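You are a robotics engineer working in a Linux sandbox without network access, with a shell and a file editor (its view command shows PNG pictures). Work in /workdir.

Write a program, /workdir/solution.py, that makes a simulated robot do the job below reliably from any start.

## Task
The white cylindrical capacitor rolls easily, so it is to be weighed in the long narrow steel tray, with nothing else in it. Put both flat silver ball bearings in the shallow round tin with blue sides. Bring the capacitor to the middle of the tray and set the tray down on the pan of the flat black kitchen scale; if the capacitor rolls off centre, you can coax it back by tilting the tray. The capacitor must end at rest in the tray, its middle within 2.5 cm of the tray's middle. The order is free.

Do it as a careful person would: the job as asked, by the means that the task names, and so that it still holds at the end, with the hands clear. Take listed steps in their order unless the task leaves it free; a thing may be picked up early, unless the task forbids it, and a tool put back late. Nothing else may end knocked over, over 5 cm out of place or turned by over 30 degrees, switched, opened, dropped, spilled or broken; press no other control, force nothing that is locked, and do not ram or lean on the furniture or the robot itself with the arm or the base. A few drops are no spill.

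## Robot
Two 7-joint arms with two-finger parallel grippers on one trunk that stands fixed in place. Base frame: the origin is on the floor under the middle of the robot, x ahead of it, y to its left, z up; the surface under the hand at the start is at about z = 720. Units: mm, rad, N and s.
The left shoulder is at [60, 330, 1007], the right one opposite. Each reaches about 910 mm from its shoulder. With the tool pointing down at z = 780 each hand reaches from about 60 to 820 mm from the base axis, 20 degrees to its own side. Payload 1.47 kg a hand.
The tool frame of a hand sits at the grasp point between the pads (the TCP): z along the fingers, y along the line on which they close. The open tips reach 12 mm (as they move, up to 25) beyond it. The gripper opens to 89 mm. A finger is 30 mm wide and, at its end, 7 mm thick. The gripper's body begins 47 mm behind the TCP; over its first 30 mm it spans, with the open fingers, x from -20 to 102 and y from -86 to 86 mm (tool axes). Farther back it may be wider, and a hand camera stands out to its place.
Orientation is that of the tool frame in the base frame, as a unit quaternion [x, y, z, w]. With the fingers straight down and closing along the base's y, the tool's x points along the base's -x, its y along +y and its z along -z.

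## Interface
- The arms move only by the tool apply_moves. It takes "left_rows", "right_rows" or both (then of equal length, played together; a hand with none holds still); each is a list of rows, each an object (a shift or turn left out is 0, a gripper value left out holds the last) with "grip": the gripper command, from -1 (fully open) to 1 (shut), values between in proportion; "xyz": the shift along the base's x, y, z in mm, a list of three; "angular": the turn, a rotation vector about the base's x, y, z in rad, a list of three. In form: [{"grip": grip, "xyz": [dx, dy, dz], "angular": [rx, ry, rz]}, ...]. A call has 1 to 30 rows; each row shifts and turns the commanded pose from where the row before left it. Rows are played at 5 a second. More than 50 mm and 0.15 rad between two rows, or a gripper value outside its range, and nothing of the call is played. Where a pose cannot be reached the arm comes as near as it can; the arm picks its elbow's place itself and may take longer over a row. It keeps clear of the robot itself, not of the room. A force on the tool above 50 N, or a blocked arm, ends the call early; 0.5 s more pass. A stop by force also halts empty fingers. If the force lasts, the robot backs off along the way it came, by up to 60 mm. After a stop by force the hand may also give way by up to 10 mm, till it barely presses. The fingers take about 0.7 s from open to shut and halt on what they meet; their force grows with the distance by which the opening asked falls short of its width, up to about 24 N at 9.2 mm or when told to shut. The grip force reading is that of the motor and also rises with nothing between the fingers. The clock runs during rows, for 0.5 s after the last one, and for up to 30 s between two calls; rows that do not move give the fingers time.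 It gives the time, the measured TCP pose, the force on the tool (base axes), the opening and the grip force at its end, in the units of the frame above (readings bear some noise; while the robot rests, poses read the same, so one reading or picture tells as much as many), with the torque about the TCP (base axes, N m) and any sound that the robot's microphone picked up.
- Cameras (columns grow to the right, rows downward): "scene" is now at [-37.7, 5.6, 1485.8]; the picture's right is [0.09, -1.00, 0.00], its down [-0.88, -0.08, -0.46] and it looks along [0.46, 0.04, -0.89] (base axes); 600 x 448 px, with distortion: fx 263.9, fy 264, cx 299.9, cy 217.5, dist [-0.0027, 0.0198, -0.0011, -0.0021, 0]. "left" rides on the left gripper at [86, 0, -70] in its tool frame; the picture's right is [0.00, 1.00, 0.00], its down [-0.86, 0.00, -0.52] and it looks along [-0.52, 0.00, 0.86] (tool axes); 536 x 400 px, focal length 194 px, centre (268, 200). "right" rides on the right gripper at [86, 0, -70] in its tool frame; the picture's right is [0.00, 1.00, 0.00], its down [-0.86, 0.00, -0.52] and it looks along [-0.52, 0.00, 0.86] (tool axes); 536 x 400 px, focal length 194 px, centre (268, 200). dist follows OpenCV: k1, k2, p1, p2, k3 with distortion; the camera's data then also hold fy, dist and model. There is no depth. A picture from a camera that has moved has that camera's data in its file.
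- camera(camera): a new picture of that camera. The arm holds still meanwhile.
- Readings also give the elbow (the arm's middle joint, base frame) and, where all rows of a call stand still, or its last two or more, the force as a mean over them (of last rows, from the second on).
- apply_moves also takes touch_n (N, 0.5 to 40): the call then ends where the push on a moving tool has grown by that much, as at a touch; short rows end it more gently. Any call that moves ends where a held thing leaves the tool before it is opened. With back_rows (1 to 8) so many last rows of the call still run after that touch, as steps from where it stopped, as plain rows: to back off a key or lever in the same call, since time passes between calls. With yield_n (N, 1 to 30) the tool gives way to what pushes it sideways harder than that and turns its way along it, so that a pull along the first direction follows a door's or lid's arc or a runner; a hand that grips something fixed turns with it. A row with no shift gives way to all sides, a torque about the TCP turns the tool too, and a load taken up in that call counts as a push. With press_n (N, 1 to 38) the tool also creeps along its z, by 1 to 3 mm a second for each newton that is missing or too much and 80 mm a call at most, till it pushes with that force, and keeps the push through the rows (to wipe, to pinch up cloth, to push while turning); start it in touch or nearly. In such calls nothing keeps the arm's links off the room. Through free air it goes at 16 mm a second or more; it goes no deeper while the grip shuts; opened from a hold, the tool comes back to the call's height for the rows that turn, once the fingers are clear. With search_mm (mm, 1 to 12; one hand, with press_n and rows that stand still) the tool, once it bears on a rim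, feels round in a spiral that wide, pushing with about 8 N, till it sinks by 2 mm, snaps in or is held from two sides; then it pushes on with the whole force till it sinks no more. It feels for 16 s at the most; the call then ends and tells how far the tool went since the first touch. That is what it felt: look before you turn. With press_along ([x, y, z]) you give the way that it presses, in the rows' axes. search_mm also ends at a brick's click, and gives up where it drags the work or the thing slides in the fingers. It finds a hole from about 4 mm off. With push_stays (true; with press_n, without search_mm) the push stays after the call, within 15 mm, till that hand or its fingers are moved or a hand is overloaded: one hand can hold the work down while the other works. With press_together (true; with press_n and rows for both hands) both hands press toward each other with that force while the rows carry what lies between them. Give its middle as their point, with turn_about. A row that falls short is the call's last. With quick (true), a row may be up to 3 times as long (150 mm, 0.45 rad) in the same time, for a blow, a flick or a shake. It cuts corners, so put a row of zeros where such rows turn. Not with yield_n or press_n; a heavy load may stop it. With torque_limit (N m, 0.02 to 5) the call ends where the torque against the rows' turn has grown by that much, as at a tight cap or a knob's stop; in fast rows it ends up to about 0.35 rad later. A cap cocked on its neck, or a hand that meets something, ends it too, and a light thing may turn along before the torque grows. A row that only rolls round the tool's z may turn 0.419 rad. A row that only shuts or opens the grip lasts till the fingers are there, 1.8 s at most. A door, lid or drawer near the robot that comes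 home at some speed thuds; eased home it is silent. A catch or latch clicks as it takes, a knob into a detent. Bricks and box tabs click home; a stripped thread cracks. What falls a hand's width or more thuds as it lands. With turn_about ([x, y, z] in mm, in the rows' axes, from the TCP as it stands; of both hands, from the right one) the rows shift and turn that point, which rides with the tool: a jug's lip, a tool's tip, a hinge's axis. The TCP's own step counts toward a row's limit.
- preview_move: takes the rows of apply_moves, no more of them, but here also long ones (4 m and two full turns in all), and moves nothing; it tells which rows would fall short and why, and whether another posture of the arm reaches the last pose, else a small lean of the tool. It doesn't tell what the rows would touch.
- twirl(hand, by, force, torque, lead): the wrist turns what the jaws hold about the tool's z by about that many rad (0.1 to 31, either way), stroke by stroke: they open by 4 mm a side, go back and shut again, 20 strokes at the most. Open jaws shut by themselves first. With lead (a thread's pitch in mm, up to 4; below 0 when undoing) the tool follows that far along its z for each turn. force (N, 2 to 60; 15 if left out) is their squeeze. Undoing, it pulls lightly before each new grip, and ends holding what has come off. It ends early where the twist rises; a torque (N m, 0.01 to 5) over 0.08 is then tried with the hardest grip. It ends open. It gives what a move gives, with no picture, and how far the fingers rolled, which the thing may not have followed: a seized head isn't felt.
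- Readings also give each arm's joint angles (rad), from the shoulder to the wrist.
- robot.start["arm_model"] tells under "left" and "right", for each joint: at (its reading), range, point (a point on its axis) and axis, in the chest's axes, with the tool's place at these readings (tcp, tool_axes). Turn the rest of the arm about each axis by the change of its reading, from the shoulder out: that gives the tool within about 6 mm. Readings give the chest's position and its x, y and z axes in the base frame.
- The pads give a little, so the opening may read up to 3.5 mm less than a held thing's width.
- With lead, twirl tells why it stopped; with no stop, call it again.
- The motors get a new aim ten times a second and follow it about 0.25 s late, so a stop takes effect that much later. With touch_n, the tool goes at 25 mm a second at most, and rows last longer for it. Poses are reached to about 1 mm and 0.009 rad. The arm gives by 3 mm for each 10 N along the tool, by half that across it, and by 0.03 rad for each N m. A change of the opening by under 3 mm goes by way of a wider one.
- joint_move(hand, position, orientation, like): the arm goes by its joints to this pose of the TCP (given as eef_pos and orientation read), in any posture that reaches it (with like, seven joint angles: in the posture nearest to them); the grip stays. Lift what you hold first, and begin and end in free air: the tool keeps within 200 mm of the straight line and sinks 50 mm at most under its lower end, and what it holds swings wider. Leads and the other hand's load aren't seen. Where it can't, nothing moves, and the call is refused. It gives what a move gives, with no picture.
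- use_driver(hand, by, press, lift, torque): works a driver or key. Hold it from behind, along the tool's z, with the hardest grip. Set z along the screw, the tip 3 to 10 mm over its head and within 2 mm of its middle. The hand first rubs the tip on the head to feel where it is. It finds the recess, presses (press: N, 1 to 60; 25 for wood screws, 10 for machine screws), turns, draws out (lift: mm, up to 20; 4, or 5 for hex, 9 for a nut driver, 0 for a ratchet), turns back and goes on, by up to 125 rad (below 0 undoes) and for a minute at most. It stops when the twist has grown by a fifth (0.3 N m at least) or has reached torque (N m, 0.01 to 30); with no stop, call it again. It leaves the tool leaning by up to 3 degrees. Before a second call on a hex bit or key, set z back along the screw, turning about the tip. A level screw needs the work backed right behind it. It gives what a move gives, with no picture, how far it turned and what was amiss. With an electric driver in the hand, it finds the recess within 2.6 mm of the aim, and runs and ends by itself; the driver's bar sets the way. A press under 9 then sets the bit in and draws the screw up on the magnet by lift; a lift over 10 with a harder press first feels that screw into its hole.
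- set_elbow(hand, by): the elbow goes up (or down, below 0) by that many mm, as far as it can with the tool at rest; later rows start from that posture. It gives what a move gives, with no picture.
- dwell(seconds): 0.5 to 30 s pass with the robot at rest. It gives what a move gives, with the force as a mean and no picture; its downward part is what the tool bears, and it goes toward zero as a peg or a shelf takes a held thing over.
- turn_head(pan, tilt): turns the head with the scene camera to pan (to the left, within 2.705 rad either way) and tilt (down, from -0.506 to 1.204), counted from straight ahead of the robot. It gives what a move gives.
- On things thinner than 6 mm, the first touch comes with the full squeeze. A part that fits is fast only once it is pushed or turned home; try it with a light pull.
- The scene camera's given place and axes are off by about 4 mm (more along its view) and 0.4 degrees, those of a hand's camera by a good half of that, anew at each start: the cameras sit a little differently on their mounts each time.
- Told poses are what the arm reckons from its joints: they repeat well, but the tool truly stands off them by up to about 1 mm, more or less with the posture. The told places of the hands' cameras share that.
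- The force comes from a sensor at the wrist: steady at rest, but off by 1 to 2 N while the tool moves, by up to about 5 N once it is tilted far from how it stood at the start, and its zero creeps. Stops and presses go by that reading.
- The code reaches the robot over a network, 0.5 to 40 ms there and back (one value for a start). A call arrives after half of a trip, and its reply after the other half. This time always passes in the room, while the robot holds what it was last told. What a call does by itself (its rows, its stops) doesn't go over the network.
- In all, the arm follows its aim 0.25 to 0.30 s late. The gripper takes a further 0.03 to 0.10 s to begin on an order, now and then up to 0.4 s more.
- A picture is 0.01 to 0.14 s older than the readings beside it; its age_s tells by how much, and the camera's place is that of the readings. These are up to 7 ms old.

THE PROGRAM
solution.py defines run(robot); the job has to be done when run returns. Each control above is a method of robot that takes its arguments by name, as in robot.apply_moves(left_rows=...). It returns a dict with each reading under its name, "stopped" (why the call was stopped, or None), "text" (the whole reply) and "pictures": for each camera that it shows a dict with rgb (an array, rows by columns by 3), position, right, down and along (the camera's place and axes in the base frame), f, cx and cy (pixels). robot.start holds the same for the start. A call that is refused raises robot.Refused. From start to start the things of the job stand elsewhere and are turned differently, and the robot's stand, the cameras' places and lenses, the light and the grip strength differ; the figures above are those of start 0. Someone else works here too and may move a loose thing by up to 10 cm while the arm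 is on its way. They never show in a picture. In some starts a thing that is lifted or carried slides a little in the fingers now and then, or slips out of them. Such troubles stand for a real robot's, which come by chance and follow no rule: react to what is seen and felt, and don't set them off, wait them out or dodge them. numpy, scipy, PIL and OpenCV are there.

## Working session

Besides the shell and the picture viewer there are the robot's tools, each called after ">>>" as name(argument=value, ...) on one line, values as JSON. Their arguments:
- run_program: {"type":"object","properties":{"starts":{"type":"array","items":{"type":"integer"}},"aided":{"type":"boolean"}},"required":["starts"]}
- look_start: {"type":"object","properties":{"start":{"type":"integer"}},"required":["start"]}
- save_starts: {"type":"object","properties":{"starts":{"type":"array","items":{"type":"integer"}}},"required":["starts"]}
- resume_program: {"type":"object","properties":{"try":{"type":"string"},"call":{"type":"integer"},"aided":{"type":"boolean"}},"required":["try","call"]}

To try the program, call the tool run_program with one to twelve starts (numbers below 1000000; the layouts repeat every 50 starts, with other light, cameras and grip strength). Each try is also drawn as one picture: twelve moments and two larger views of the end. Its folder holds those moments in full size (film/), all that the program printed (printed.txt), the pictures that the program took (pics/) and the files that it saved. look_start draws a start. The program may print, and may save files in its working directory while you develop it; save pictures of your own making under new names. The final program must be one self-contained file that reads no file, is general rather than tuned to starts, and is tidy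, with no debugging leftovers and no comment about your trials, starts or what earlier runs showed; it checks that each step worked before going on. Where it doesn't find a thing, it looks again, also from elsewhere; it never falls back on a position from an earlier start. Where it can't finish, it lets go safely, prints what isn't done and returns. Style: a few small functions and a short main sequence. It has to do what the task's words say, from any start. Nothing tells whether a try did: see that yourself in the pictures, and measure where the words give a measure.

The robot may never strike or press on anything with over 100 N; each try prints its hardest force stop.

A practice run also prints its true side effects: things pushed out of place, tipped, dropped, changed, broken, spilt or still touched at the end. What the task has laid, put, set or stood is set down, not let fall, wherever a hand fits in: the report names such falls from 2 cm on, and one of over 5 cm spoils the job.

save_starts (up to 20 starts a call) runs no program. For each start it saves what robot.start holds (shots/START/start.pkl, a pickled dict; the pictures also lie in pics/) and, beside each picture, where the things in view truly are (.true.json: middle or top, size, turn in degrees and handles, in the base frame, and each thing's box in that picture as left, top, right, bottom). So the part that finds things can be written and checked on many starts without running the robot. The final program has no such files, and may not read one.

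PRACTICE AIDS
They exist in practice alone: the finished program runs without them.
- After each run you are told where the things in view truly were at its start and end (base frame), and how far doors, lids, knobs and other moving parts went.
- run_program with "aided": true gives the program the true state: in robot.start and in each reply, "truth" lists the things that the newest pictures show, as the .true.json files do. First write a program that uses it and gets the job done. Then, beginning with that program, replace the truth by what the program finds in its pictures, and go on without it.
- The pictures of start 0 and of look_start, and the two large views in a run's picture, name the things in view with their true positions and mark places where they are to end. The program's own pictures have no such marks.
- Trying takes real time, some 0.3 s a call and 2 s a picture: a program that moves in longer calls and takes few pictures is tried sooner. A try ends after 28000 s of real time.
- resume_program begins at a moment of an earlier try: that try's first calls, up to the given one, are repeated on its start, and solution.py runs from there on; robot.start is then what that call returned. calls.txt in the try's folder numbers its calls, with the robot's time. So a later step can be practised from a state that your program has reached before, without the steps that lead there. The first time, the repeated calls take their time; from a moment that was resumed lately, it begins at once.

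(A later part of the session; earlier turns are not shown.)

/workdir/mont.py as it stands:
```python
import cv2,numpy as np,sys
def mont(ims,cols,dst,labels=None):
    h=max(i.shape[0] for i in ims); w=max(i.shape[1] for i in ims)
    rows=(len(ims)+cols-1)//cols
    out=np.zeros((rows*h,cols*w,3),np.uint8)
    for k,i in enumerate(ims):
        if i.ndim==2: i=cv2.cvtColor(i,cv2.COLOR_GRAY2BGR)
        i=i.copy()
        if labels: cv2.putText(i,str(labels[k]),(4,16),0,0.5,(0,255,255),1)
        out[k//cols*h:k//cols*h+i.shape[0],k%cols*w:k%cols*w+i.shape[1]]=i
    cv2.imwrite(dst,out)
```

```bash
cd /workdir; cat > a1.py <<'E'
import itertools, pickle
import numpy as np
from scipy.spatial.transform import Rotation

TABLE, PAN, TIP = 720.0, 738.0, 25.0
UP = np.array([0, 0, 1.0])
SHOULDER = {"left": np.array([60, 330, 1007.0]), "right": np.array([60, -330, 1007.0])}
SHOTS = []
class Trouble(Exception): pass

def way(d):
    return np.array([np.cos(np.radians(d)), np.sin(np.radians(d)), 0.0])
def wrap(d, period=360):
    return (d + period / 2) % period - period / 2
def at(p, z):
    return np.array([p[0], p[1], z], float)
def attitude(a):
    return Rotation.from_euler("ZXY", [a[0], a[2], -a[1]], degrees=True) * Rotation.from_euler("x", np.pi)

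class Hand:
    def __init__(self, robot, side):
        self.robot, self.side, self.reply = robot, side, robot.start
        self.angles = np.array([-180.0 if side == "left" else 180.0, 0, 0])
        self.tcp = np.array(self.read("eef_pos")); self.turn = Rotation.from_quat(self.read("orientation"))
    def read(self, name): return self.reply[f"{self.side}_{name}"]
    @property
    def tip(self): return self.tcp + self.turn.apply([0, 0, TIP])
    def outward(self, p):
        d = p[:2] - SHOULDER[self.side][:2]
        return np.degrees(np.arctan2(d[1], d[0]))
    def reaches(self, tip, angles):
        z = attitude(angles).apply([0, 0, 1])
        v = tip - (247 + TIP) * z - SHOULDER[self.side]
        return np.hypot(np.linalg.norm(np.cross(v, z)) - 76, v @ z) < 634
    def move(self, tip, angles=None, opening=None, step=30, touch=None):
        angles = self.angles if angles is None else np.array(angles, float)
        a0, p0 = self.angles, self.tip
        n = int(max(np.linalg.norm(tip - p0) / step, np.abs(angles - a0).sum() / min(6.5, step/3))) + 1
        poses = [(self.tcp, self.turn)]
        for s in np.linspace(0, 1, n + 1)[1:]:
            R = attitude(a0 + s * (angles - a0))
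            poses.append((p0 + s * (tip - p0) - R.apply([0, 0, TIP]), R))
        rows = [{"xyz": (q - p).tolist(), "angular": (S * R.inv()).as_rotvec().tolist()} for (p, R), (q, S) in zip(poses, poses[1:])]
        if opening is not None: rows[0]["grip"] = float(np.clip(1 - opening / 44.4, -1, 1))
        for i in range(0, n, 30):
            self.reply = self.robot.apply_moves(**{f"{self.side}_rows": rows[i:i + 30]}, **({"touch_n": touch} if touch else {}))
            if self.reply["stopped"]: break
        got, R = np.array(self.read("eef_pos")), Rotation.from_quat(self.read("orientation"))
        if self.reply["stopped"]:
            self.tcp, self.turn = got, R
            self.angles = a0 + (angles - a0) * min(1, np.linalg.norm(self.tip - p0) / (np.linalg.norm(tip - p0) + 1e-6))
            if "as much as was asked" not in self.reply["stopped"]:
                print("STOP", self.reply["stopped"]); raise Trouble(self.reply["stopped"])
            return False
        p, S = poses[-1]
        err = np.linalg.norm(got - p)
        if err > 3: print("short", self.side, (got - p).round(1), tip.round(), angles.round())
        k = 0.4 if err < 3 else 1
        self.tcp, self.turn = p + k * (got - p), Rotation.from_rotvec(k * (R * S.inv()).as_rotvec()) * S
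        self.angles = angles
        return True
    def grip(self, opening):
        self.reply = self.robot.apply_moves(**{f"{self.side}_rows": [{"grip": float(np.clip(1 - opening / 44.4, -1, 1))}]})
        return self.read("opening")
    def rise(self, z, step=15):
        if self.tip[2] < z: self.move(at(self.tip, z), step=step)
    def look(self, tag):
        rep = self.robot.camera(camera=self.side)
        pic = dict(rep["pictures"][self.side]); pic.update(tag=tag, cam=self.side, truth=rep["truth"], tip=self.tip, angles=self.angles, opening=self.read("opening"), tcp=self.read("eef_pos"), quat=self.read("orientation"))
        SHOTS.append(pic); pickle.dump(SHOTS, open("shots.pkl", "wb"))
        note(rep["truth"], tag)
        return rep["truth"]
    def view(self, p, height, tag, heading=None):
        h = self.outward(p) if heading is None else heading
        for back in range(20, 300, 20):
            tip = at(p - back * way(self.outward(p)), TABLE + height)
            if self.reaches(tip, (h, 25, 0)): break
        self.rise(800); self.move(tip, (h, 25, 0), opening=89)
        return self.look(tag)
    def park(self):
        self.rise(850)
        self.move(np.array([450, 380 if self.side == "left" else -380, 950.0]), (0, 0, 0), opening=89)

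K = {}
NAMES = {"shallow liner tin": "tin", "new fan capacitor": "cap", "steel iron tray": "tray", "kitchen scale pan": "pan"}
def note(truth, tag):
    new = {}
    for t in truth:
        if t["name"] == "ball bearing": new.setdefault("b", []).append(np.array(t["centre"] + [t["tilt"]]))
        elif t["name"] in NAMES and ("centre" in t or t["name"].endswith("pan")):
            new[NAMES[t["name"]]] = np.array(t.get("centre", t.get("top")) + [t["yaw"], t.get("tilt", 0)])
    ch = {k: np.array(v).astype(int).tolist() for k, v in new.items() if k not in K or np.shape(v) != np.shape(K[k]) or np.abs(np.array(v) - np.array(K[k])).max() > 1}
    if ch: print("  ", tag, ch)
    K.update(new)

def bearing_grasp(hand, p):
    h = hand.outward(p)
    for lean in range(0, 31, 3):
        r = np.radians(lean)
        tip = at(p, TABLE + 3.5 + 15 * np.sin(r)) + way(h) * (15 * np.cos(r) - 6 / np.cos(r) + 5.5 * np.tan(r))
        if hand.reaches(tip, (h, lean, 0)) and hand.reaches(tip + 70 * UP, (h, lean, 0)): return tip, (h, lean, 0)

def loose():
    return [b[:3] for b in K["b"] if np.linalg.norm(b[:2] - K["tin"][:2]) > 30]

def move_bearing(hand, first):
    hand.view(K["tin"][:3], 130, "tin view")
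    hand.view(K["tray"][:3], 150, "tray view")
    p = min(loose(), key=lambda b: -np.linalg.norm(b - SHOULDER["left"]))
    for _ in range(3):
        tip, angles = bearing_grasp(hand, p)
        hand.move(tip + 60 * UP, angles, opening=47); hand.look("over bearing")
        q = min(loose(), key=lambda b: np.linalg.norm(b - p))
        if np.linalg.norm(q - p) < 5: break
        p = q
    hand.move(tip + 18 * UP); hand.move(tip - 4 * UP, step=3, touch=3); hand.move(hand.tip + 1.3 * UP)
    print("bearing grasp", np.round(angles), "dz", round(hand.tip[2] - tip[2], 1), "width", hand.grip(0))
    held = hand.turn.inv().apply(at(p, TABLE + 7.5) - hand.tip)
    hand.move(hand.tip + 40 * UP, step=10); hand.look("held")
    h = hand.outward(K["tin"]) + (90 if first else -90)
    def spot(off, z): return at(K["tin"][:3] - off * way(h), z + 5.5) - attitude((h, 0, 0)).apply(held)
    hand.move(spot(10, 765), (h, 0, 0), step=20); hand.look("over tin")
    hand.move(spot(10, 765)); hand.move(spot(10, 750))
    hand.move(spot(10 if first else 7, 724 if first else 735), step=3, touch=9); z1 = hand.tip[2] - spot(0, 724)[2]
    hand.look("levelled")
    z = 724 + z1 + 1
    hand.move(spot(10, z), step=3); hand.move(spot(21.5, z), step=2); hand.look("aside")
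    hand.move(spot(20.5, 723), step=2, touch=3)
    print("in tin", round(z1, 1), round(hand.tip[2] - spot(0, 724)[2], 1)); hand.look("down")
    hand.grip(39); hand.rise(790, 8); hand.look("released")

def cap_grasp(hand, p, yaw, z):
    opts = []
    for h, lean, roll in itertools.product([wrap(yaw), wrap(yaw + 180)], range(0, 26, 5), range(-12, 13, 4)):
        if abs(wrap(h - hand.outward(p))) > 130: continue
        tip = at(p, z + 5 + 15 * np.sin(np.radians(lean)) / 2)
        if hand.reaches(tip, (h, lean, roll)) and hand.reaches(tip + 60 * UP, (h, lean, roll)):
            opts.append((lean + 1.5 * abs(roll) + abs(wrap(h - hand.outward(p))) / 30, (h, lean, roll)))
    return min(opts)[1] if opts else None

def centre_cap(hand, base):
    for _ in range(3):
        cap = K["cap"]
        angles = cap_grasp(hand, cap[:3], cap[3], base + 2)
        hand.rise(800); hand.move(at(cap, base + 75), angles, opening=38); hand.look("over cap")
        if np.linalg.norm(K["cap"][:2] - cap[:2]) < 5: break
    cap, tray = K["cap"], K["tray"]
    h, lean, roll = angles
    low = 15 * np.sin(np.radians(lean)) + 26 * abs(np.sin(np.radians(roll)))
    shift = way(h) * (0.2 * lean)
    u = way(tray[3]); on_axis = tray[:3] + u * ((cap[:3] - tray[:3]) @ u)
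    hand.move(at(cap, base + 35 + low) + shift); hand.move(at(cap, base + 16.5 + low) + shift, step=3, touch=5)
    hand.move(at(on_axis, base + 16.5 + low) + shift, step=1.5); hand.look("caged")
    hand.move(at(on_axis, base + 4 + low) + shift, step=3, touch=4)
    print("cap grasp", np.round(angles), hand.grip(0)); z = hand.tip[2]
    hand.move(hand.tip + 8 * UP, step=4)
    a2 = (h + wrap(tray[3] - h, 180), lean, roll)
    print("reach middle", hand.reaches(at(tray, z), a2))
    hand.move(at(tray, z + 8) + shift, a2, step=12); hand.move(at(tray, z - 2) + shift, step=1.5, touch=2)
    hand.grip(29); hand.grip(36); hand.rise(base + 75, 6); hand.look("cap placed")

def pinch_tip(tray, side, angles, base):
    h, lean, roll = angles
    c = np.interp(lean, [0, 15, 25, 32], [15, 12, 8, 5])
    corner = at(tray, base + 3.5) + 44 * side * way(h + 90) - c * way(h)
    return corner + attitude(angles).apply([15, 0, 0])

def plan_carry(hand, a, b, za, zb):
    opts = []
    for flip, side, lean, roll in itertools.product((0, 180), (1, -1), range(0, 31, 5), (6, 9)):
        h = wrap(a[3] + flip); A = (h, lean, -side * roll); B = (h + wrap(b[3] - h, 180), lean, -side * roll)
        ta, tb = pinch_tip(a, side, A, za), pinch_tip(b, side, B, zb)
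        if max(abs(A[0] - hand.outward(ta)), abs(B[0] - hand.outward(tb))) > 140: continue
        if all(hand.reaches(t + dz * UP, X) for t, X in ((ta, A), (tb, B)) for dz in (0, 50)):
            opts.append((lean + (roll - 6) / 2 + np.linalg.norm(tb - SHOULDER[hand.side]) / 5 + abs(h - hand.outward(ta)) / 30, side, A, B))
    return min(opts)[1:] if opts else None

def carry(hand, goal, zb):
    for _ in range(3):
        tray = K["tray"]
        side, A, B = plan_carry(hand, tray, goal, TABLE, zb)
        ta = pinch_tip(tray, side, A, TABLE)
        hand.rise(810); hand.move(ta + 75 * UP, A, opening=18); hand.look("over tray")
        if np.linalg.norm(K["tray"][:2] - tray[:2]) < 5: break
    hand.move(ta + 20 * UP); hand.move(ta - 4 * UP, step=3, touch=4); hand.move(hand.tip + 1 * UP)
    print("pinch", hand.side, side, np.round(A), np.round(B), "dz", round(hand.tip[2] - ta[2], 1), hand.grip(0)); dz = hand.tip[2] - ta[2]
    hand.move(hand.tip + 33 * UP, step=4); hand.look("tray up"); print(hand.read("wrist_force"), hand.read("ft_torque"))
    tb = pinch_tip(goal, side, B, zb) + dz * UP
    hand.move(at(tb, hand.tip[2]), B, step=12); hand.look("tray over"); print(hand.read("wrist_force"), hand.read("ft_torque"))
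    hand.move(tb + 6 * UP, step=4); hand.move(tb - 3 * UP, step=1.5, touch=6); print("set", round(hand.tip[2] - tb[2], 1), hand.read("wrist_force"))
    hand.look("tray down"); hand.grip(7); hand.rise(zb + 75, 5); hand.look("tray let go")

def stage():
    pan, tin = K["pan"], K["tin"]
    return np.array([max(pan[0] + 10, tin[0] + 95), pan[1] + 230, 0, pan[3]])

def run(robot):
    left, right = Hand(robot, "left"), Hand(robot, "right")
    note(robot.start["truth"], "start")
    right.park()
    left.move(np.array([520, 150, 960.0]), (-15, 25, 0)); left.look("survey")
    left.move(np.array([640, 50, 940.0]), (-25, 25, 0)); left.look("survey2")
    def near():
        carry(left, stage(), TABLE); left.view(K["tray"][:3], 150, "tray view")
    try:
        if not all(bearing_grasp(left, b) for b in loose()): near()
        for first in (True, False): move_bearing(left, first)
        left.view(K["tin"][:3], 130, "tin view"); left.view(K["tray"][:3], 150, "tray view")
        if not cap_grasp(left, K["cap"][:3], K["cap"][3], 722): near()
        centre_cap(left, TABLE); left.view(K["tray"][:3], 150, "tray view")
        if not plan_carry(right, K["tray"], K["pan"], TABLE, PAN): near()
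        left.park()
        right.view(K["pan"][:3], 200, "scale view"); right.view(K["tray"][:3], 150, "tray view")
        carry(right, K["pan"], PAN)
        right.view(K["pan"][:3], 150, "on scale")
        if np.linalg.norm(K["cap"][:2] - K["tray"][:2]) > 10: centre_cap(right, PAN)
        right.view(K["pan"][:3], 150, "final"); right.park()
    except Trouble:
        for hand in (left, right): hand.look("trouble"); hand.rise(800); hand.look("trouble2")
    print("END cap off", np.linalg.norm(K["cap"][:2] - K["tray"][:2]).round(), "tray off", np.linalg.norm(K["pan"][:2] - K["tray"][:2]).round())
E
cp a1.py solution.py
```

```text
(no output)
```

>>> run_program(starts=[1,5], aided=true)

```text
start 1: the program ran to its end; ended at 176 s after 122 calls; force stops 0; side effects: liner tin was pushed out of place; picture: runs/007_start1/film.png
truly, at the start (base frame, mm): ball bearing middle [770.0, 50.0, 727.0], turned 90.0 degrees; shallow liner tin middle [669.0, 105.0, 731.0], turned -86.0 degrees; ball bearing middle [770.0, -10.0, 727.0], turned 90.0 degrees; new fan capacitor middle [761.0, 171.0, 734.0], turned 90.0 degrees; steel iron tray top [770.0, 70.0, 722.0], turned 90.0 degrees; steel iron tray middle [770.0, 70.0, 727.0], turned 90.0 degrees; kitchen scale pan top [752.0, -220.0, 738.0], turned 90.0 degrees; steel varnish cup middle [585.0, -180.0, 751.0], turned 90.0 degrees; open varnish tin middle [585.0, -290.0, 763.0], turned 90.0 degrees; fan rotor middle [370.0, 219.0, 743.0], turned 90.0 degrees; wiping rag middle [584.0, -27.0, 723.0], its own corners [[645.0, -90.0, 723.0], [634.0, 38.0, 723.0], [526.0, 35.0, 724.0], [537.0, -93.0, 723.0]], 100% lying open; insulation film square middle [557.0, 328.0, 720.0], its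 own corners [[572.0, 322.0, 720.0], [564.0, 343.0, 720.0], [542.0, 335.0, 720.0], [550.0, 313.0, 720.0]], 100% lying open; fibre slot wedge middle [558.0, 189.0, 721.0], turned 104.0 degrees; kitchen scale middle [770.0, -220.0, 729.0], turned 90.0 degrees; fibre slot wedge middle [577.0, 185.0, 721.0], turned 96.0 degrees; motor shell middle [370.0, -160.0, 734.0], turned 90.0 degrees
truly, at the end (base frame, mm): ball bearing middle [645.0, 116.0, 740.0], turned -4.0 degrees; shallow liner tin middle [639.0, 98.0, 731.0], turned -145.0 degrees; ball bearing middle [650.0, 98.0, 729.0], turned 179.0 degrees; new fan capacitor middle [753.0, -221.0, 753.0], turned 91.0 degrees; steel iron tray top [752.0, -220.0, 740.0], turned 91.0 degrees; steel iron tray middle [752.0, -220.0, 745.0], turned 91.0 degrees; kitchen scale pan top [752.0, -220.0, 738.0], turned 90.0 degrees; paint brush middle [370.0, -400.0, 728.0], turned -180.0 degrees; open varnish tin middle [585.0, -290.0, 763.0], turned 90.0 degrees; insulation film square middle [557.0, 364.0, 720.0], its own corners [[573.0, 363.0, 720.0], [559.0, 381.0, 720.0], [540.0, 366.0, 720.0], [554.0, 348.0, 720.0]], 100% lying open; insulation film square middle [557.0, 400.0, 720.0], its own corners [[573.0, 403.0, 720.0], [554.0, 417.0, 720.0], [541.0, 397.0, 720.0], [559.0, 384.0, 720.0]], 100% lying open; insulation film square middle [557.0, 328.0, 720.0], its own corners [[572.0, 322.0, 720.0], [564.0, 343.0, 720.0], [542.0, 335.0, 720.0], [550.0, 313.0, 720.0]], 100% lying open; insulation film square middle [595.0, 392.0, 720.0], its own corners [[608.0, 382.0, 720.0], [606.0, 405.0, 720.0], [582.0, 403.0, 720.0], [584.0, 380.0, 720.0]], 100% lying open; insulation film square middle [595.0, 320.0, 720.0],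 its own corners [[600.0, 304.0, 720.0], [611.0, 324.0, 720.0], [590.0, 336.0, 720.0], [579.0, 316.0, 720.0]], 100% lying open; fan rotor middle [370.0, 219.0, 743.0], turned 90.0 degrees; steel varnish cup middle [585.0, -180.0, 751.0], turned 90.0 degrees
truly, parts that move: kitchen scale tare button slides from 0 (shut) to 2 (open) mm: -0 at the start, -0 to -0 on the way, -0 at the end
   start {'b': [[770, 50, 727, 0], [770, -10, 727, 0]], 'tin': [669, 105, 731, -86, 0], 'cap': [761, 171, 734, 90, 0], 'tray': [770, 70, 727, 90, 0], 'pan': [752, -220, 738, 90, 0]}
bearing grasp [-26.  21.   0.] dz -1.4 width 34.8
   held {'b': [[770, 50, 727, 0], [770, -11, 768, 0]], 'cap': [758, 171, 735, 90, 15]}
   over tin {'b': [[770, 50, 727, 0], [666, 95, 771, 20]]}
short left [ 0.6 -1.7  3.2] [669. 104. 726.] [70.  0.  0.]
   levelled {'b': [[770, 50, 727, 0], [666, 93, 733, 12]]}
   aside {'b': [[770, 50, 727, 0], [661, 87, 733, 11]]}
in tin 3.2 2.9
   released {'b': [[770, 50, 727, 0], [662, 86, 790, 0]], 'tin': [668, 103, 792, -86, 0]}
   tin view {'b': [[770, 50, 727, 0], [650, 96, 729, 0]], 'tin': [639, 96, 731, -145, 0]}
bearing grasp [-22.  15.   0.] dz -1.4 width 34.8
   held {'b': [[770, 50, 767, 0], [650, 96, 729, 0]]}
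   over tin {'b': [[642, 105, 771, 15], [650, 96, 729, 0]]}
short left [1.7 0.2 3.9] [638.  94. 736.] [-112.    0.    0.]
   levelled {'b': [[643, 102, 744, 13], [650, 96, 729, 0]]}
   aside {'b': [[646, 114, 744, 11], [650, 97, 729, 0]]}
in tin 14.9 13.3
   down {'b': [[646, 115, 743, 6], [650, 98, 729, 0]]}
   released {'b': [[645, 116, 740, 17], [650, 98, 729, 0]]}
   caged {'cap': [761, 171, 734, 90, 15]}
cap grasp [-90.   0.   4.] 24.3
reach middle False
short left [-1.8 33.5  0.5] [770.  70. 734.] [-90.   0.   4.]
short left [-5.6 18.2  5.4] [770.  70. 724.] [-90.   0.   4.]
short left [ -2.7   0.1 -28. ] [765.  88. 795.] [-90.   0.   4.]
   cap placed {'cap': [765, 87, 735, 90, 14]}
pinch right 1 [90. 20. -9.] [90. 20. -9.] dz -0.6 2.7
   tray up {'cap': [750, 88, 769, 93, 79], 'tray': [769, 71, 763, 91, 4]}
[-0.1, 0.0, -4.5] [-0.03, 0.19, 0.01]
   tray over {'cap': [733, -203, 769, 93, 80], 'tray': [751, -220, 764, 91, 5]}
[0.1, 0.5, -4.2] [-0.08, 0.21, 0.01]
set 0.3 [0.3, 0.4, -1.9]
   tray down {'cap': [733, -203, 754, 93, 80], 'tray': [751, -220, 749, 91, 5]}
   tray let go {'cap': [776, -199, 753, 96, 112], 'tray': [752, -220, 745, 91, 0]}
   caged {'cap': [763, -200, 753, 96, 52]}
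cap grasp [96.  0. -8.] 24.8
reach middle True
   cap placed {'cap': [753, -221, 753, 91, 5]}
END cap off 1.0 tray off 0.0

start 5: the program ran to its end; ended at 27 s after 19 calls; force stops 0; side effects: none; picture: runs/007_start5/film.png
truly, at the start (base frame, mm): ball bearing middle [805.0, 68.0, 727.0], turned 147.0 degrees; shallow liner tin middle [557.0, 104.0, 731.0], turned -136.0 degrees; ball bearing middle [855.0, 35.0, 727.0], turned 147.0 degrees; new fan capacitor middle [698.0, 126.0, 734.0], turned 147.0 degrees; steel iron tray top [788.0, 78.0, 722.0], turned 147.0 degrees; steel iron tray middle [788.0, 78.0, 727.0], turned 147.0 degrees; kitchen scale pan top [702.0, -220.0, 738.0], turned 90.0 degrees; steel varnish cup middle [535.0, -180.0, 751.0], turned 90.0 degrees; open varnish tin middle [535.0, -290.0, 763.0], turned 90.0 degrees; kitchen scale middle [720.0, -220.0, 729.0], turned 90.0 degrees; wiping rag middle [534.0, -27.0, 723.0], its own corners [[595.0, -90.0, 723.0], [584.0, 38.0, 723.0], [476.0, 35.0, 724.0], [487.0, -93.0, 723.0]], 100% lying open; kitchen scale tare button middle [806.0, -165.0, 739.0], slid to -0.0 (shut 0.0, open 2.0); fan rotor middle [320.0, 219.0, 743.0], turned 90.0 degrees; fibre slot wedge middle [508.0, 189.0, 721.0], turned 104.0 degrees; fibre slot wedge middle [527.0, 185.0, 721.0], turned 96.0 degrees; fibre slot wedge middle [546.0, 189.0, 721.0], turned 88.0 degrees
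truly, at the end (base frame, mm): ball bearing middle [803.0, 69.0, 727.0], turned 143.0 degrees; shallow liner tin middle [557.0, 104.0, 731.0], turned -136.0 degrees; ball bearing middle [847.0, 27.0, 727.0], turned 142.0 degrees; new fan capacitor middle [683.0, 111.0, 735.0], turned 142.0 degrees; steel iron tray top [779.0, 70.0, 722.0], turned 142.0 degrees; steel iron tray middle [779.0, 70.0, 727.0], turned 142.0 degrees; kitchen scale pan top [702.0, -220.0, 738.0], turned 90.0 degrees; wiping rag middle [534.0, -27.0, 723.0], its own corners [[595.0, -90.0, 723.0], [584.0, 38.0, 723.0], [476.0, 35.0, 724.0], [487.0, -93.0, 723.0]], 100% lying open; open varnish tin middle [535.0, -290.0, 763.0], turned 90.0 degrees; kitchen scale middle [720.0, -220.0, 729.0], turned 90.0 degrees; paint brush middle [320.0, -400.0, 728.0], turned -180.0 degrees; insulation film strip middle [852.0, 305.0, 732.0], its own corners [[899.0, 249.0, 720.0], [752.0, 322.0, 720.0], [752.0, 322.0, 744.0], [899.0, 249.0, 744.0]], 15% lying open; steel varnish cup middle [535.0, -180.0, 751.0], turned 90.0 degrees; motor shell middle [320.0, -160.0, 734.0], turned 90.0 degrees; insulation film square middle [545.0, 320.0, 720.0], its own corners [[550.0, 304.0, 720.0], [561.0, 324.0, 720.0], [540.0, 336.0, 720.0], [529.0, 316.0, 720.0]], 100% lying open; pressboard terminal plate middle [710.0, -420.0, 722.0], turned 90.0 degrees
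truly, parts that move: kitchen scale tare button slides from 0 (shut) to 2 (open) mm: -0 at the start, -0 to -0 on the way, -0 at the end
   start {'b': [[805, 68, 727, 0], [855, 35, 727, 0]], 'tin': [557, 104, 731, -136, 0], 'cap': [698, 126, 734, 147, 0], 'tray': [788, 78, 727, 147, 0], 'pan': [702, -220, 738, 90, 0]}
pinch left -1 [-33.  15.   6.] [-90.  15.   6.] dz 0.2 2.8
   tray up {'b': [[807, 69, 739, 18], [854, 33, 740, 18]], 'cap': [721, 158, 738, 146, 157], 'tray': [787, 76, 740, 146, 18]}
[0.0, -0.2, -3.5] [-0.01, -0.04, 0.05]
STOP stopped in row 4 (left hand): the held thing left the tool; the commanded pose is now the measured one
   trouble {'b': [[803, 69, 727, 0], [847, 27, 727, 0]], 'cap': [694, 125, 735, 142, 9], 'tray': [779, 70, 727, 142, 0]}
   trouble2 {'cap': [683, 111, 735, 142, 71]}
END cap off 104.0 tray off 300.0
```

```bash
cd /workdir; cut -c1-260 runs/007_start5/calls.txt | tail -22; python3 - <<'E'
import pickle,cv2
from mont import *
S=pickle.load(open('runs/007_start5/shots.pkl','rb'))[2:5]
S1=pickle.load(open('runs/007_start1/shots.pkl','rb'))
S+=[s for s in S1 if s['tag'] in('tray up','tray down','tray let go')]+[s for s in S1 if s['tag'] in('released',)]+[s for s in S1 if s['tag'] in('final',)]
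for s in S: print(s['tag'],s['opening'],s['tip'].round(1))
mont([s['rgb'][:350,:536,::-1] for s in S],3,'v/a.png',[s['tag'] for s in S])
E
```

```text
1 6.2 s apply_moves
2 12.8 s apply_moves
3 12.8 s camera
4 14.6 s apply_moves
5 14.7 s camera
6 16.6 s apply_moves
7 16.7 s camera
8 17.8 s apply_moves
9 20.1 s apply_moves
10 20.9 s apply_moves
11 22.1 s apply_moves
12 24.5 s apply_moves
13 24.5 s camera
14 25.9 s apply_moves
15 25.9 s camera
16 27.1 s apply_moves
17 27.1 s camera
18 27.1 s camera
19 27.2 s camera
over tray 18.0 [765.9  39.1 803.3]
tray up 2.8 [766.1  39.7 760.9]
trouble 0.0 [751.5  35.2 764.9]
tray up 2.4 [724.7  74.2 761. ]
tray down 2.4 [ 707.4 -216.2  746.3]
tray let go 7.6 [ 707.3 -216.1  813.2]
released 37.5 [664.3  94.4 789.9]
released 38.9 [642.8 107.6 790.4]
final 88.8 [ 731.9 -223.5  869.9]
```

View /workdir/v/a.png

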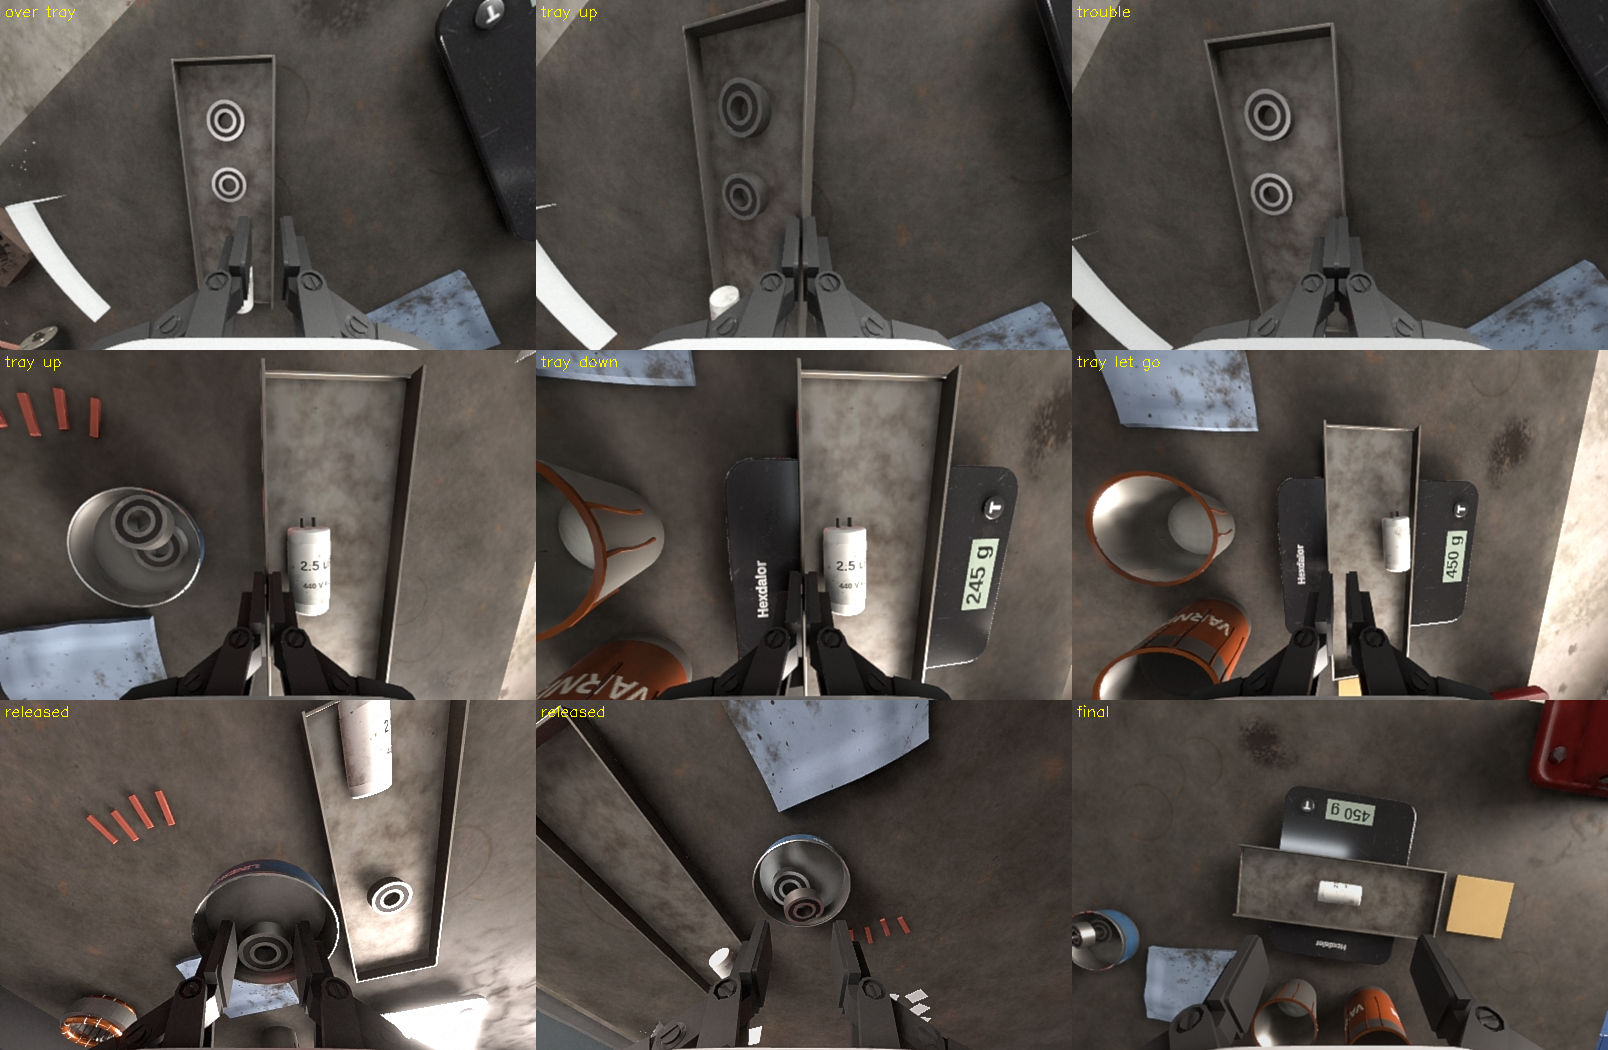

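```bash
cd /workdir; sed '/^def run/,$d' a1.py > a1lib.py; cat > e5.py <<'E'
def run(robot):
    left, right = Hand(robot, "left"), Hand(robot, "right")
    note(robot.start["truth"], "start")
    hand=left
    left.move(np.array([640, 50, 900.0]), (-25, 25, 0))
    for lean,roll in [(15,6),(15,6),(15,9),(15,3),(25,6),(20,6)]:
        tray=K["tray"]; A=(wrap(tray[3]+180),lean,roll); ta=pinch_tip(tray,-1,A,TABLE)
        hand.move(ta + 40 * UP, A, opening=18)
        hand.move(ta + 20 * UP); hand.move(ta - 4 * UP, step=3, touch=4); hand.move(hand.tip + 1 * UP)
        print("pinch", np.round(A), "dz", round(hand.tip[2] - ta[2], 1), hand.grip(0), hand.read("finger_force")); t=hand.tip
        try:
            for dz in (4,10,20,33):
                hand.move(t+dz*UP,step=4); print(dz,hand.read("wrist_force"), hand.read("ft_torque"),hand.read("opening"),hand.read("finger_force")); hand.look("up")
            hand.move(t+4*UP,step=4); hand.move(t-4*UP,step=2,touch=6)
        except Trouble: pass
        hand.grip(8); hand.rise(770); hand.look("end")
E
cat a1lib.py e5.py > solution.py
```

```text
(no output)
```

>>> run_program(starts=[5], aided=true)

```text
start 5: the program ran to its end; ended at 105 s after 103 calls; force stops 0; side effects: none; picture: runs/008_start5/film.png
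truly, at the start (base frame, mm): ball bearing middle [805.0, 68.0, 727.0], turned 147.0 degrees; shallow liner tin middle [557.0, 104.0, 731.0], turned -136.0 degrees; ball bearing middle [855.0, 35.0, 727.0], turned 147.0 degrees; new fan capacitor middle [698.0, 126.0, 734.0], turned 147.0 degrees; steel iron tray top [788.0, 78.0, 722.0], turned 147.0 degrees; steel iron tray middle [788.0, 78.0, 727.0], turned 147.0 degrees; kitchen scale pan top [702.0, -220.0, 738.0], turned 90.0 degrees; steel varnish cup middle [535.0, -180.0, 751.0], turned 90.0 degrees; open varnish tin middle [535.0, -290.0, 763.0], turned 90.0 degrees; kitchen scale middle [720.0, -220.0, 729.0], turned 90.0 degrees; wiping rag middle [534.0, -27.0, 723.0], its own corners [[595.0, -90.0, 723.0], [584.0, 38.0, 723.0], [476.0, 35.0, 724.0], [487.0, -93.0, 723.0]], 100% lying open; kitchen scale tare button middle [806.0, -165.0, 739.0], slid to -0.0 (shut 0.0, open 2.0); fan rotor middle [320.0, 219.0, 743.0], turned 90.0 degrees; fibre slot wedge middle [508.0, 189.0, 721.0], turned 104.0 degrees; fibre slot wedge middle [527.0, 185.0, 721.0], turned 96.0 degrees; fibre slot wedge middle [546.0, 189.0, 721.0], turned 88.0 degrees
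truly, at the end (base frame, mm): ball bearing middle [827.0, 77.0, 727.0], turned 140.0 degrees; shallow liner tin middle [557.0, 104.0, 731.0], turned -136.0 degrees; ball bearing middle [871.0, 37.0, 727.0], turned 138.0 degrees; new fan capacitor middle [699.0, 116.0, 735.0], turned 138.0 degrees; steel iron tray top [795.0, 72.0, 722.0], turned 138.0 degrees; steel iron tray middle [795.0, 72.0, 727.0], turned 138.0 degrees; kitchen scale pan top [702.0, -220.0, 738.0], turned 90.0 degrees; kitchen scale tare button middle [806.0, -165.0, 739.0], slid to -0.0 (shut 0.0, open 2.0); steel varnish cup middle [535.0, -180.0, 751.0], turned 90.0 degrees; wiping rag middle [534.0, -27.0, 723.0], its own corners [[595.0, -90.0, 723.0], [584.0, 38.0, 723.0], [476.0, 35.0, 724.0], [487.0, -93.0, 723.0]], 100% lying open; fibre slot wedge middle [565.0, 185.0, 721.0], turned 80.0 degrees; open varnish tin middle [535.0, -290.0, 763.0], turned 90.0 degrees; kitchen scale middle [720.0, -220.0, 729.0], turned 90.0 degrees; fibre slot wedge middle [546.0, 189.0, 721.0], turned 88.0 degrees; insulation film strip middle [852.0, 305.0, 732.0], its own corners [[899.0, 249.0, 720.0], [752.0, 322.0, 720.0], [752.0, 322.0, 744.0], [899.0, 249.0, 744.0]], 15% lying open; fibre slot wedge middle [527.0, 185.0, 721.0], turned 96.0 degrees
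truly, parts that move: kitchen scale tare button slides from 0 (shut) to 2 (open) mm: -0 at the start, -0 to -0 on the way, -0 at the end
is now the measured one
   end {'b': [[824, 83, 727, 0], [866, 40, 727, 0]], 'cap': [694, 114, 734, 142, 98], 'tray': [792, 75, 727, 142, 0]}
pinch [-38.  15.   3.] dz 0.0 2.4 18.5
4 [-0.6, 0.1, -4.3] [-0.15, 0.05, 0.03] 2.4 18.1
   up {'cap': [696, 116, 736, 142, 85]}
10 [-0.5, 0.7, -4.1] [-0.2, -0.04, 0.03] 3.6 18.5
   up {'b': [[824, 82, 730, 7], [866, 39, 731, 7]], 'cap': [733, 162, 736, 141, 167], 'tray': [793, 75, 732, 141, 7]}
20 [0.0, -0.1, -4.5] [-0.12, 0.03, 0.03] 4.4 19.4
   up {'b': [[823, 81, 732, 13], [866, 38, 733, 13]], 'cap': [733, 162, 737, 141, 161], 'tray': [792, 74, 737, 141, 13]}
33 [0.0, 0.0, -3.3] [-0.04, -0.03, 0.07] 3.2 18.7
   up {'b': [[822, 79, 733, 18], [868, 41, 733, 18]], 'cap': [732, 160, 738, 141, 157], 'tray': [791, 72, 741, 141, 18]}
   end {'b': [[825, 81, 727, 0], [872, 43, 727, 0]], 'cap': [735, 162, 734, 141, 174], 'tray': [794, 74, 727, 141, 0]}
pinch [-39.  25.   6.] dz -0.4 2.8 18.4
short left [-0.5  0.1 -3.5] [770.  36. 733.] [-39.  25.   6.]
4 [-0.5, -0.3, -4.7] [-0.08, 0.12, 0.04] 3.2 18.2
   up {'cap': [736, 163, 735, 140, 172]}
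10 [-0.1, -0.2, -4.9] [-0.12, 0.07, 0.04] 4.4 19.2
   up {'b': [[825, 80, 730, 8], [872, 42, 730, 8]], 'cap': [736, 162, 736, 140, 165], 'tray': [794, 74, 733, 140, 8]}
20 [-0.4, 0.0, -4.5] [-0.09, 0.06, 0.06] 4.8 19.5
   up {'b': [[825, 79, 732, 14], [871, 41, 732, 14]], 'cap': [736, 161, 737, 140, 159], 'tray': [793, 73, 737, 140, 14]}
33 [-0.3, 0.4, -3.1] [-0.04, 0.04, 0.01] 3.2 18.8
   up {'b': [[824, 78, 733, 18], [870, 40, 733, 18]], 'cap': [735, 161, 738, 140, 154], 'tray': [793, 72, 741, 140, 18]}
short left [ 1.  -0.   3.7] [770.  36. 733.] [-39.  25.   6.]
   end {'b': [[828, 80, 727, 0], [873, 41, 727, 0]], 'cap': [740, 164, 734, 139, 171], 'tray': [796, 74, 727, 139, 0]}
pinch [-41.  20.   6.] dz 0.1 2.8 18.6
short left [-1.1  0.5 -3.3] [770.  37. 733.] [-41.  20.   6.]
4 [-0.4, 0.1, -4.3] [-0.1, 0.11, 0.05] 2.8 18.1
10 [-0.3, -0.2, -4.3] [-0.13, 0.08, 0.03] 4.0 19.4
   up {'b': [[828, 79, 730, 8], [873, 39, 730, 8]], 'cap': [742, 164, 736, 138, 163], 'tray': [796, 73, 733, 138, 8]}
20 [-0.3, -0.2, -4.0] [-0.11, 0.06, 0.03] 4.4 19.1
   up {'b': [[827, 78, 732, 13], [872, 38, 732, 13]], 'cap': [741, 164, 737, 138, 158], 'tray': [795, 73, 737, 138, 13]}
STOP stopped in row 4 (left hand): the held thing left the tool; the commanded pose is now the measured one
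   end {'b': [[827, 77, 727, 0], [871, 37, 727, 0]], 'cap': [699, 116, 735, 138, 86], 'tray': [795, 72, 727, 138, 0]}
```

```bash
cd /workdir; sed "s/'b': \[\[[^]]*\], \[[^]]*\]\],\? \?//" runs/008_start5/printed.txt | head -40| cut -c1-150
```

```text
   start {'tin': [557, 104, 731, -136, 0], 'cap': [698, 126, 734, 147, 0], 'tray': [788, 78, 727, 147, 0], 'pan': [702, -220, 738, 90, 0]}
pinch [-33.  15.   6.] dz -0.0 2.8 17.8
4 [0.0, 0.0, -4.2] [-0.13, 0.13, 0.01] 2.8 17.9
   up {'cap': [697, 123, 736, 146, 14]}
10 [-0.2, -0.2, -4.4] [-0.13, 0.06, 0.03] 4.0 19.4
   up {'cap': [722, 159, 736, 146, 172], 'tray': [789, 77, 733, 146, 7]}
20 [-0.5, -0.5, -4.8] [-0.09, -0.02, 0.03] 4.8 19.8
   up {'cap': [722, 159, 739, 146, 167], 'tray': [788, 77, 737, 146, 12]}
33 [-1.0, 0.2, -3.2] [-0.06, 0.02, 0.04] 3.2 18.8
   up {'cap': [722, 158, 738, 145, 161], 'tray': [787, 75, 741, 145, 19]}
   end {'cap': [708, 137, 735, 145, 46], 'tray': [790, 78, 727, 145, 0]}
pinch [-35.  15.   6.] dz 0.1 2.8 18.6
4 [-0.3, -0.3, -4.4] [-0.07, 0.1, 0.04] 2.8 18.4
   up {'cap': [709, 139, 735, 144, 48]}
10 [0.3, 0.2, -4.5] [-0.17, 0.04, 0.02] 4.0 19.0
   up {'cap': [727, 161, 736, 144, 172], 'tray': [791, 77, 732, 144, 7]}
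20 [-0.1, 0.1, -4.7] [-0.17, 0.04, 0.03] 4.8 19.2
   up {'cap': [727, 161, 737, 144, 166], 'tray': [790, 77, 737, 144, 13]}
33 [0.2, 0.1, -3.4] [0.0, 0.0, 0.04] 3.2 18.9
   up {'cap': [726, 160, 738, 144, 162], 'tray': [789, 75, 741, 144, 18]}
   end {'cap': [712, 139, 735, 143, 45], 'tray': [792, 77, 727, 143, 0]}
pinch [-37.  15.   9.] dz 0.7 3.2 18.8
4 [-0.4, 0.1, -4.1] [-0.17, 0.05, 0.02] 3.2 18.8
   up {'cap': [712, 140, 735, 143, 48]}
10 [0.1, 0.5, -4.3] [-0.17, 0.03, 0.03] 4.0 19.2
   up {'cap': [731, 163, 736, 142, 172], 'tray': [792, 76, 732, 142, 6]}
20 [0.0, -0.2, -3.3] [-0.05, 0.02, 0.06] 3.6 19.1
   up {'cap': [732, 162, 737, 142, 167], 'tray': [792, 76, 736, 142, 11]}
STOP stopped in row 4 (left hand): the held thing left the tool; the commanded pose is now the measured one
   end {'cap': [694, 114, 734, 142, 98], 'tray': [792, 75, 727, 142, 0]}
pinch [-38.  15.   3.] dz 0.0 2.4 18.5
4 [-0.6, 0.1, -4.3] [-0.15, 0.05, 0.03] 2.4 18.1
   up {'cap': [696, 116, 736, 142, 85]}
10 [-0.5, 0.7, -4.1] [-0.2, -0.04, 0.03] 3.6 18.5
   up {'cap': [733, 162, 736, 141, 167], 'tray': [793, 75, 732, 141, 7]}
20 [0.0, -0.1, -4.5] [-0.12, 0.03, 0.03] 4.4 19.4
   up {'cap': [733, 162, 737, 141, 161], 'tray': [792, 74, 737, 141, 13]}
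33 [0.0, 0.0, -3.3] [-0.04, -0.03, 0.07] 3.2 18.7
   up {'cap': [732, 160, 738, 141, 157], 'tray': [791, 72, 741, 141, 18]}
   end {'cap': [735, 162, 734, 141, 174], 'tray': [794, 74, 727, 141, 0]}
```

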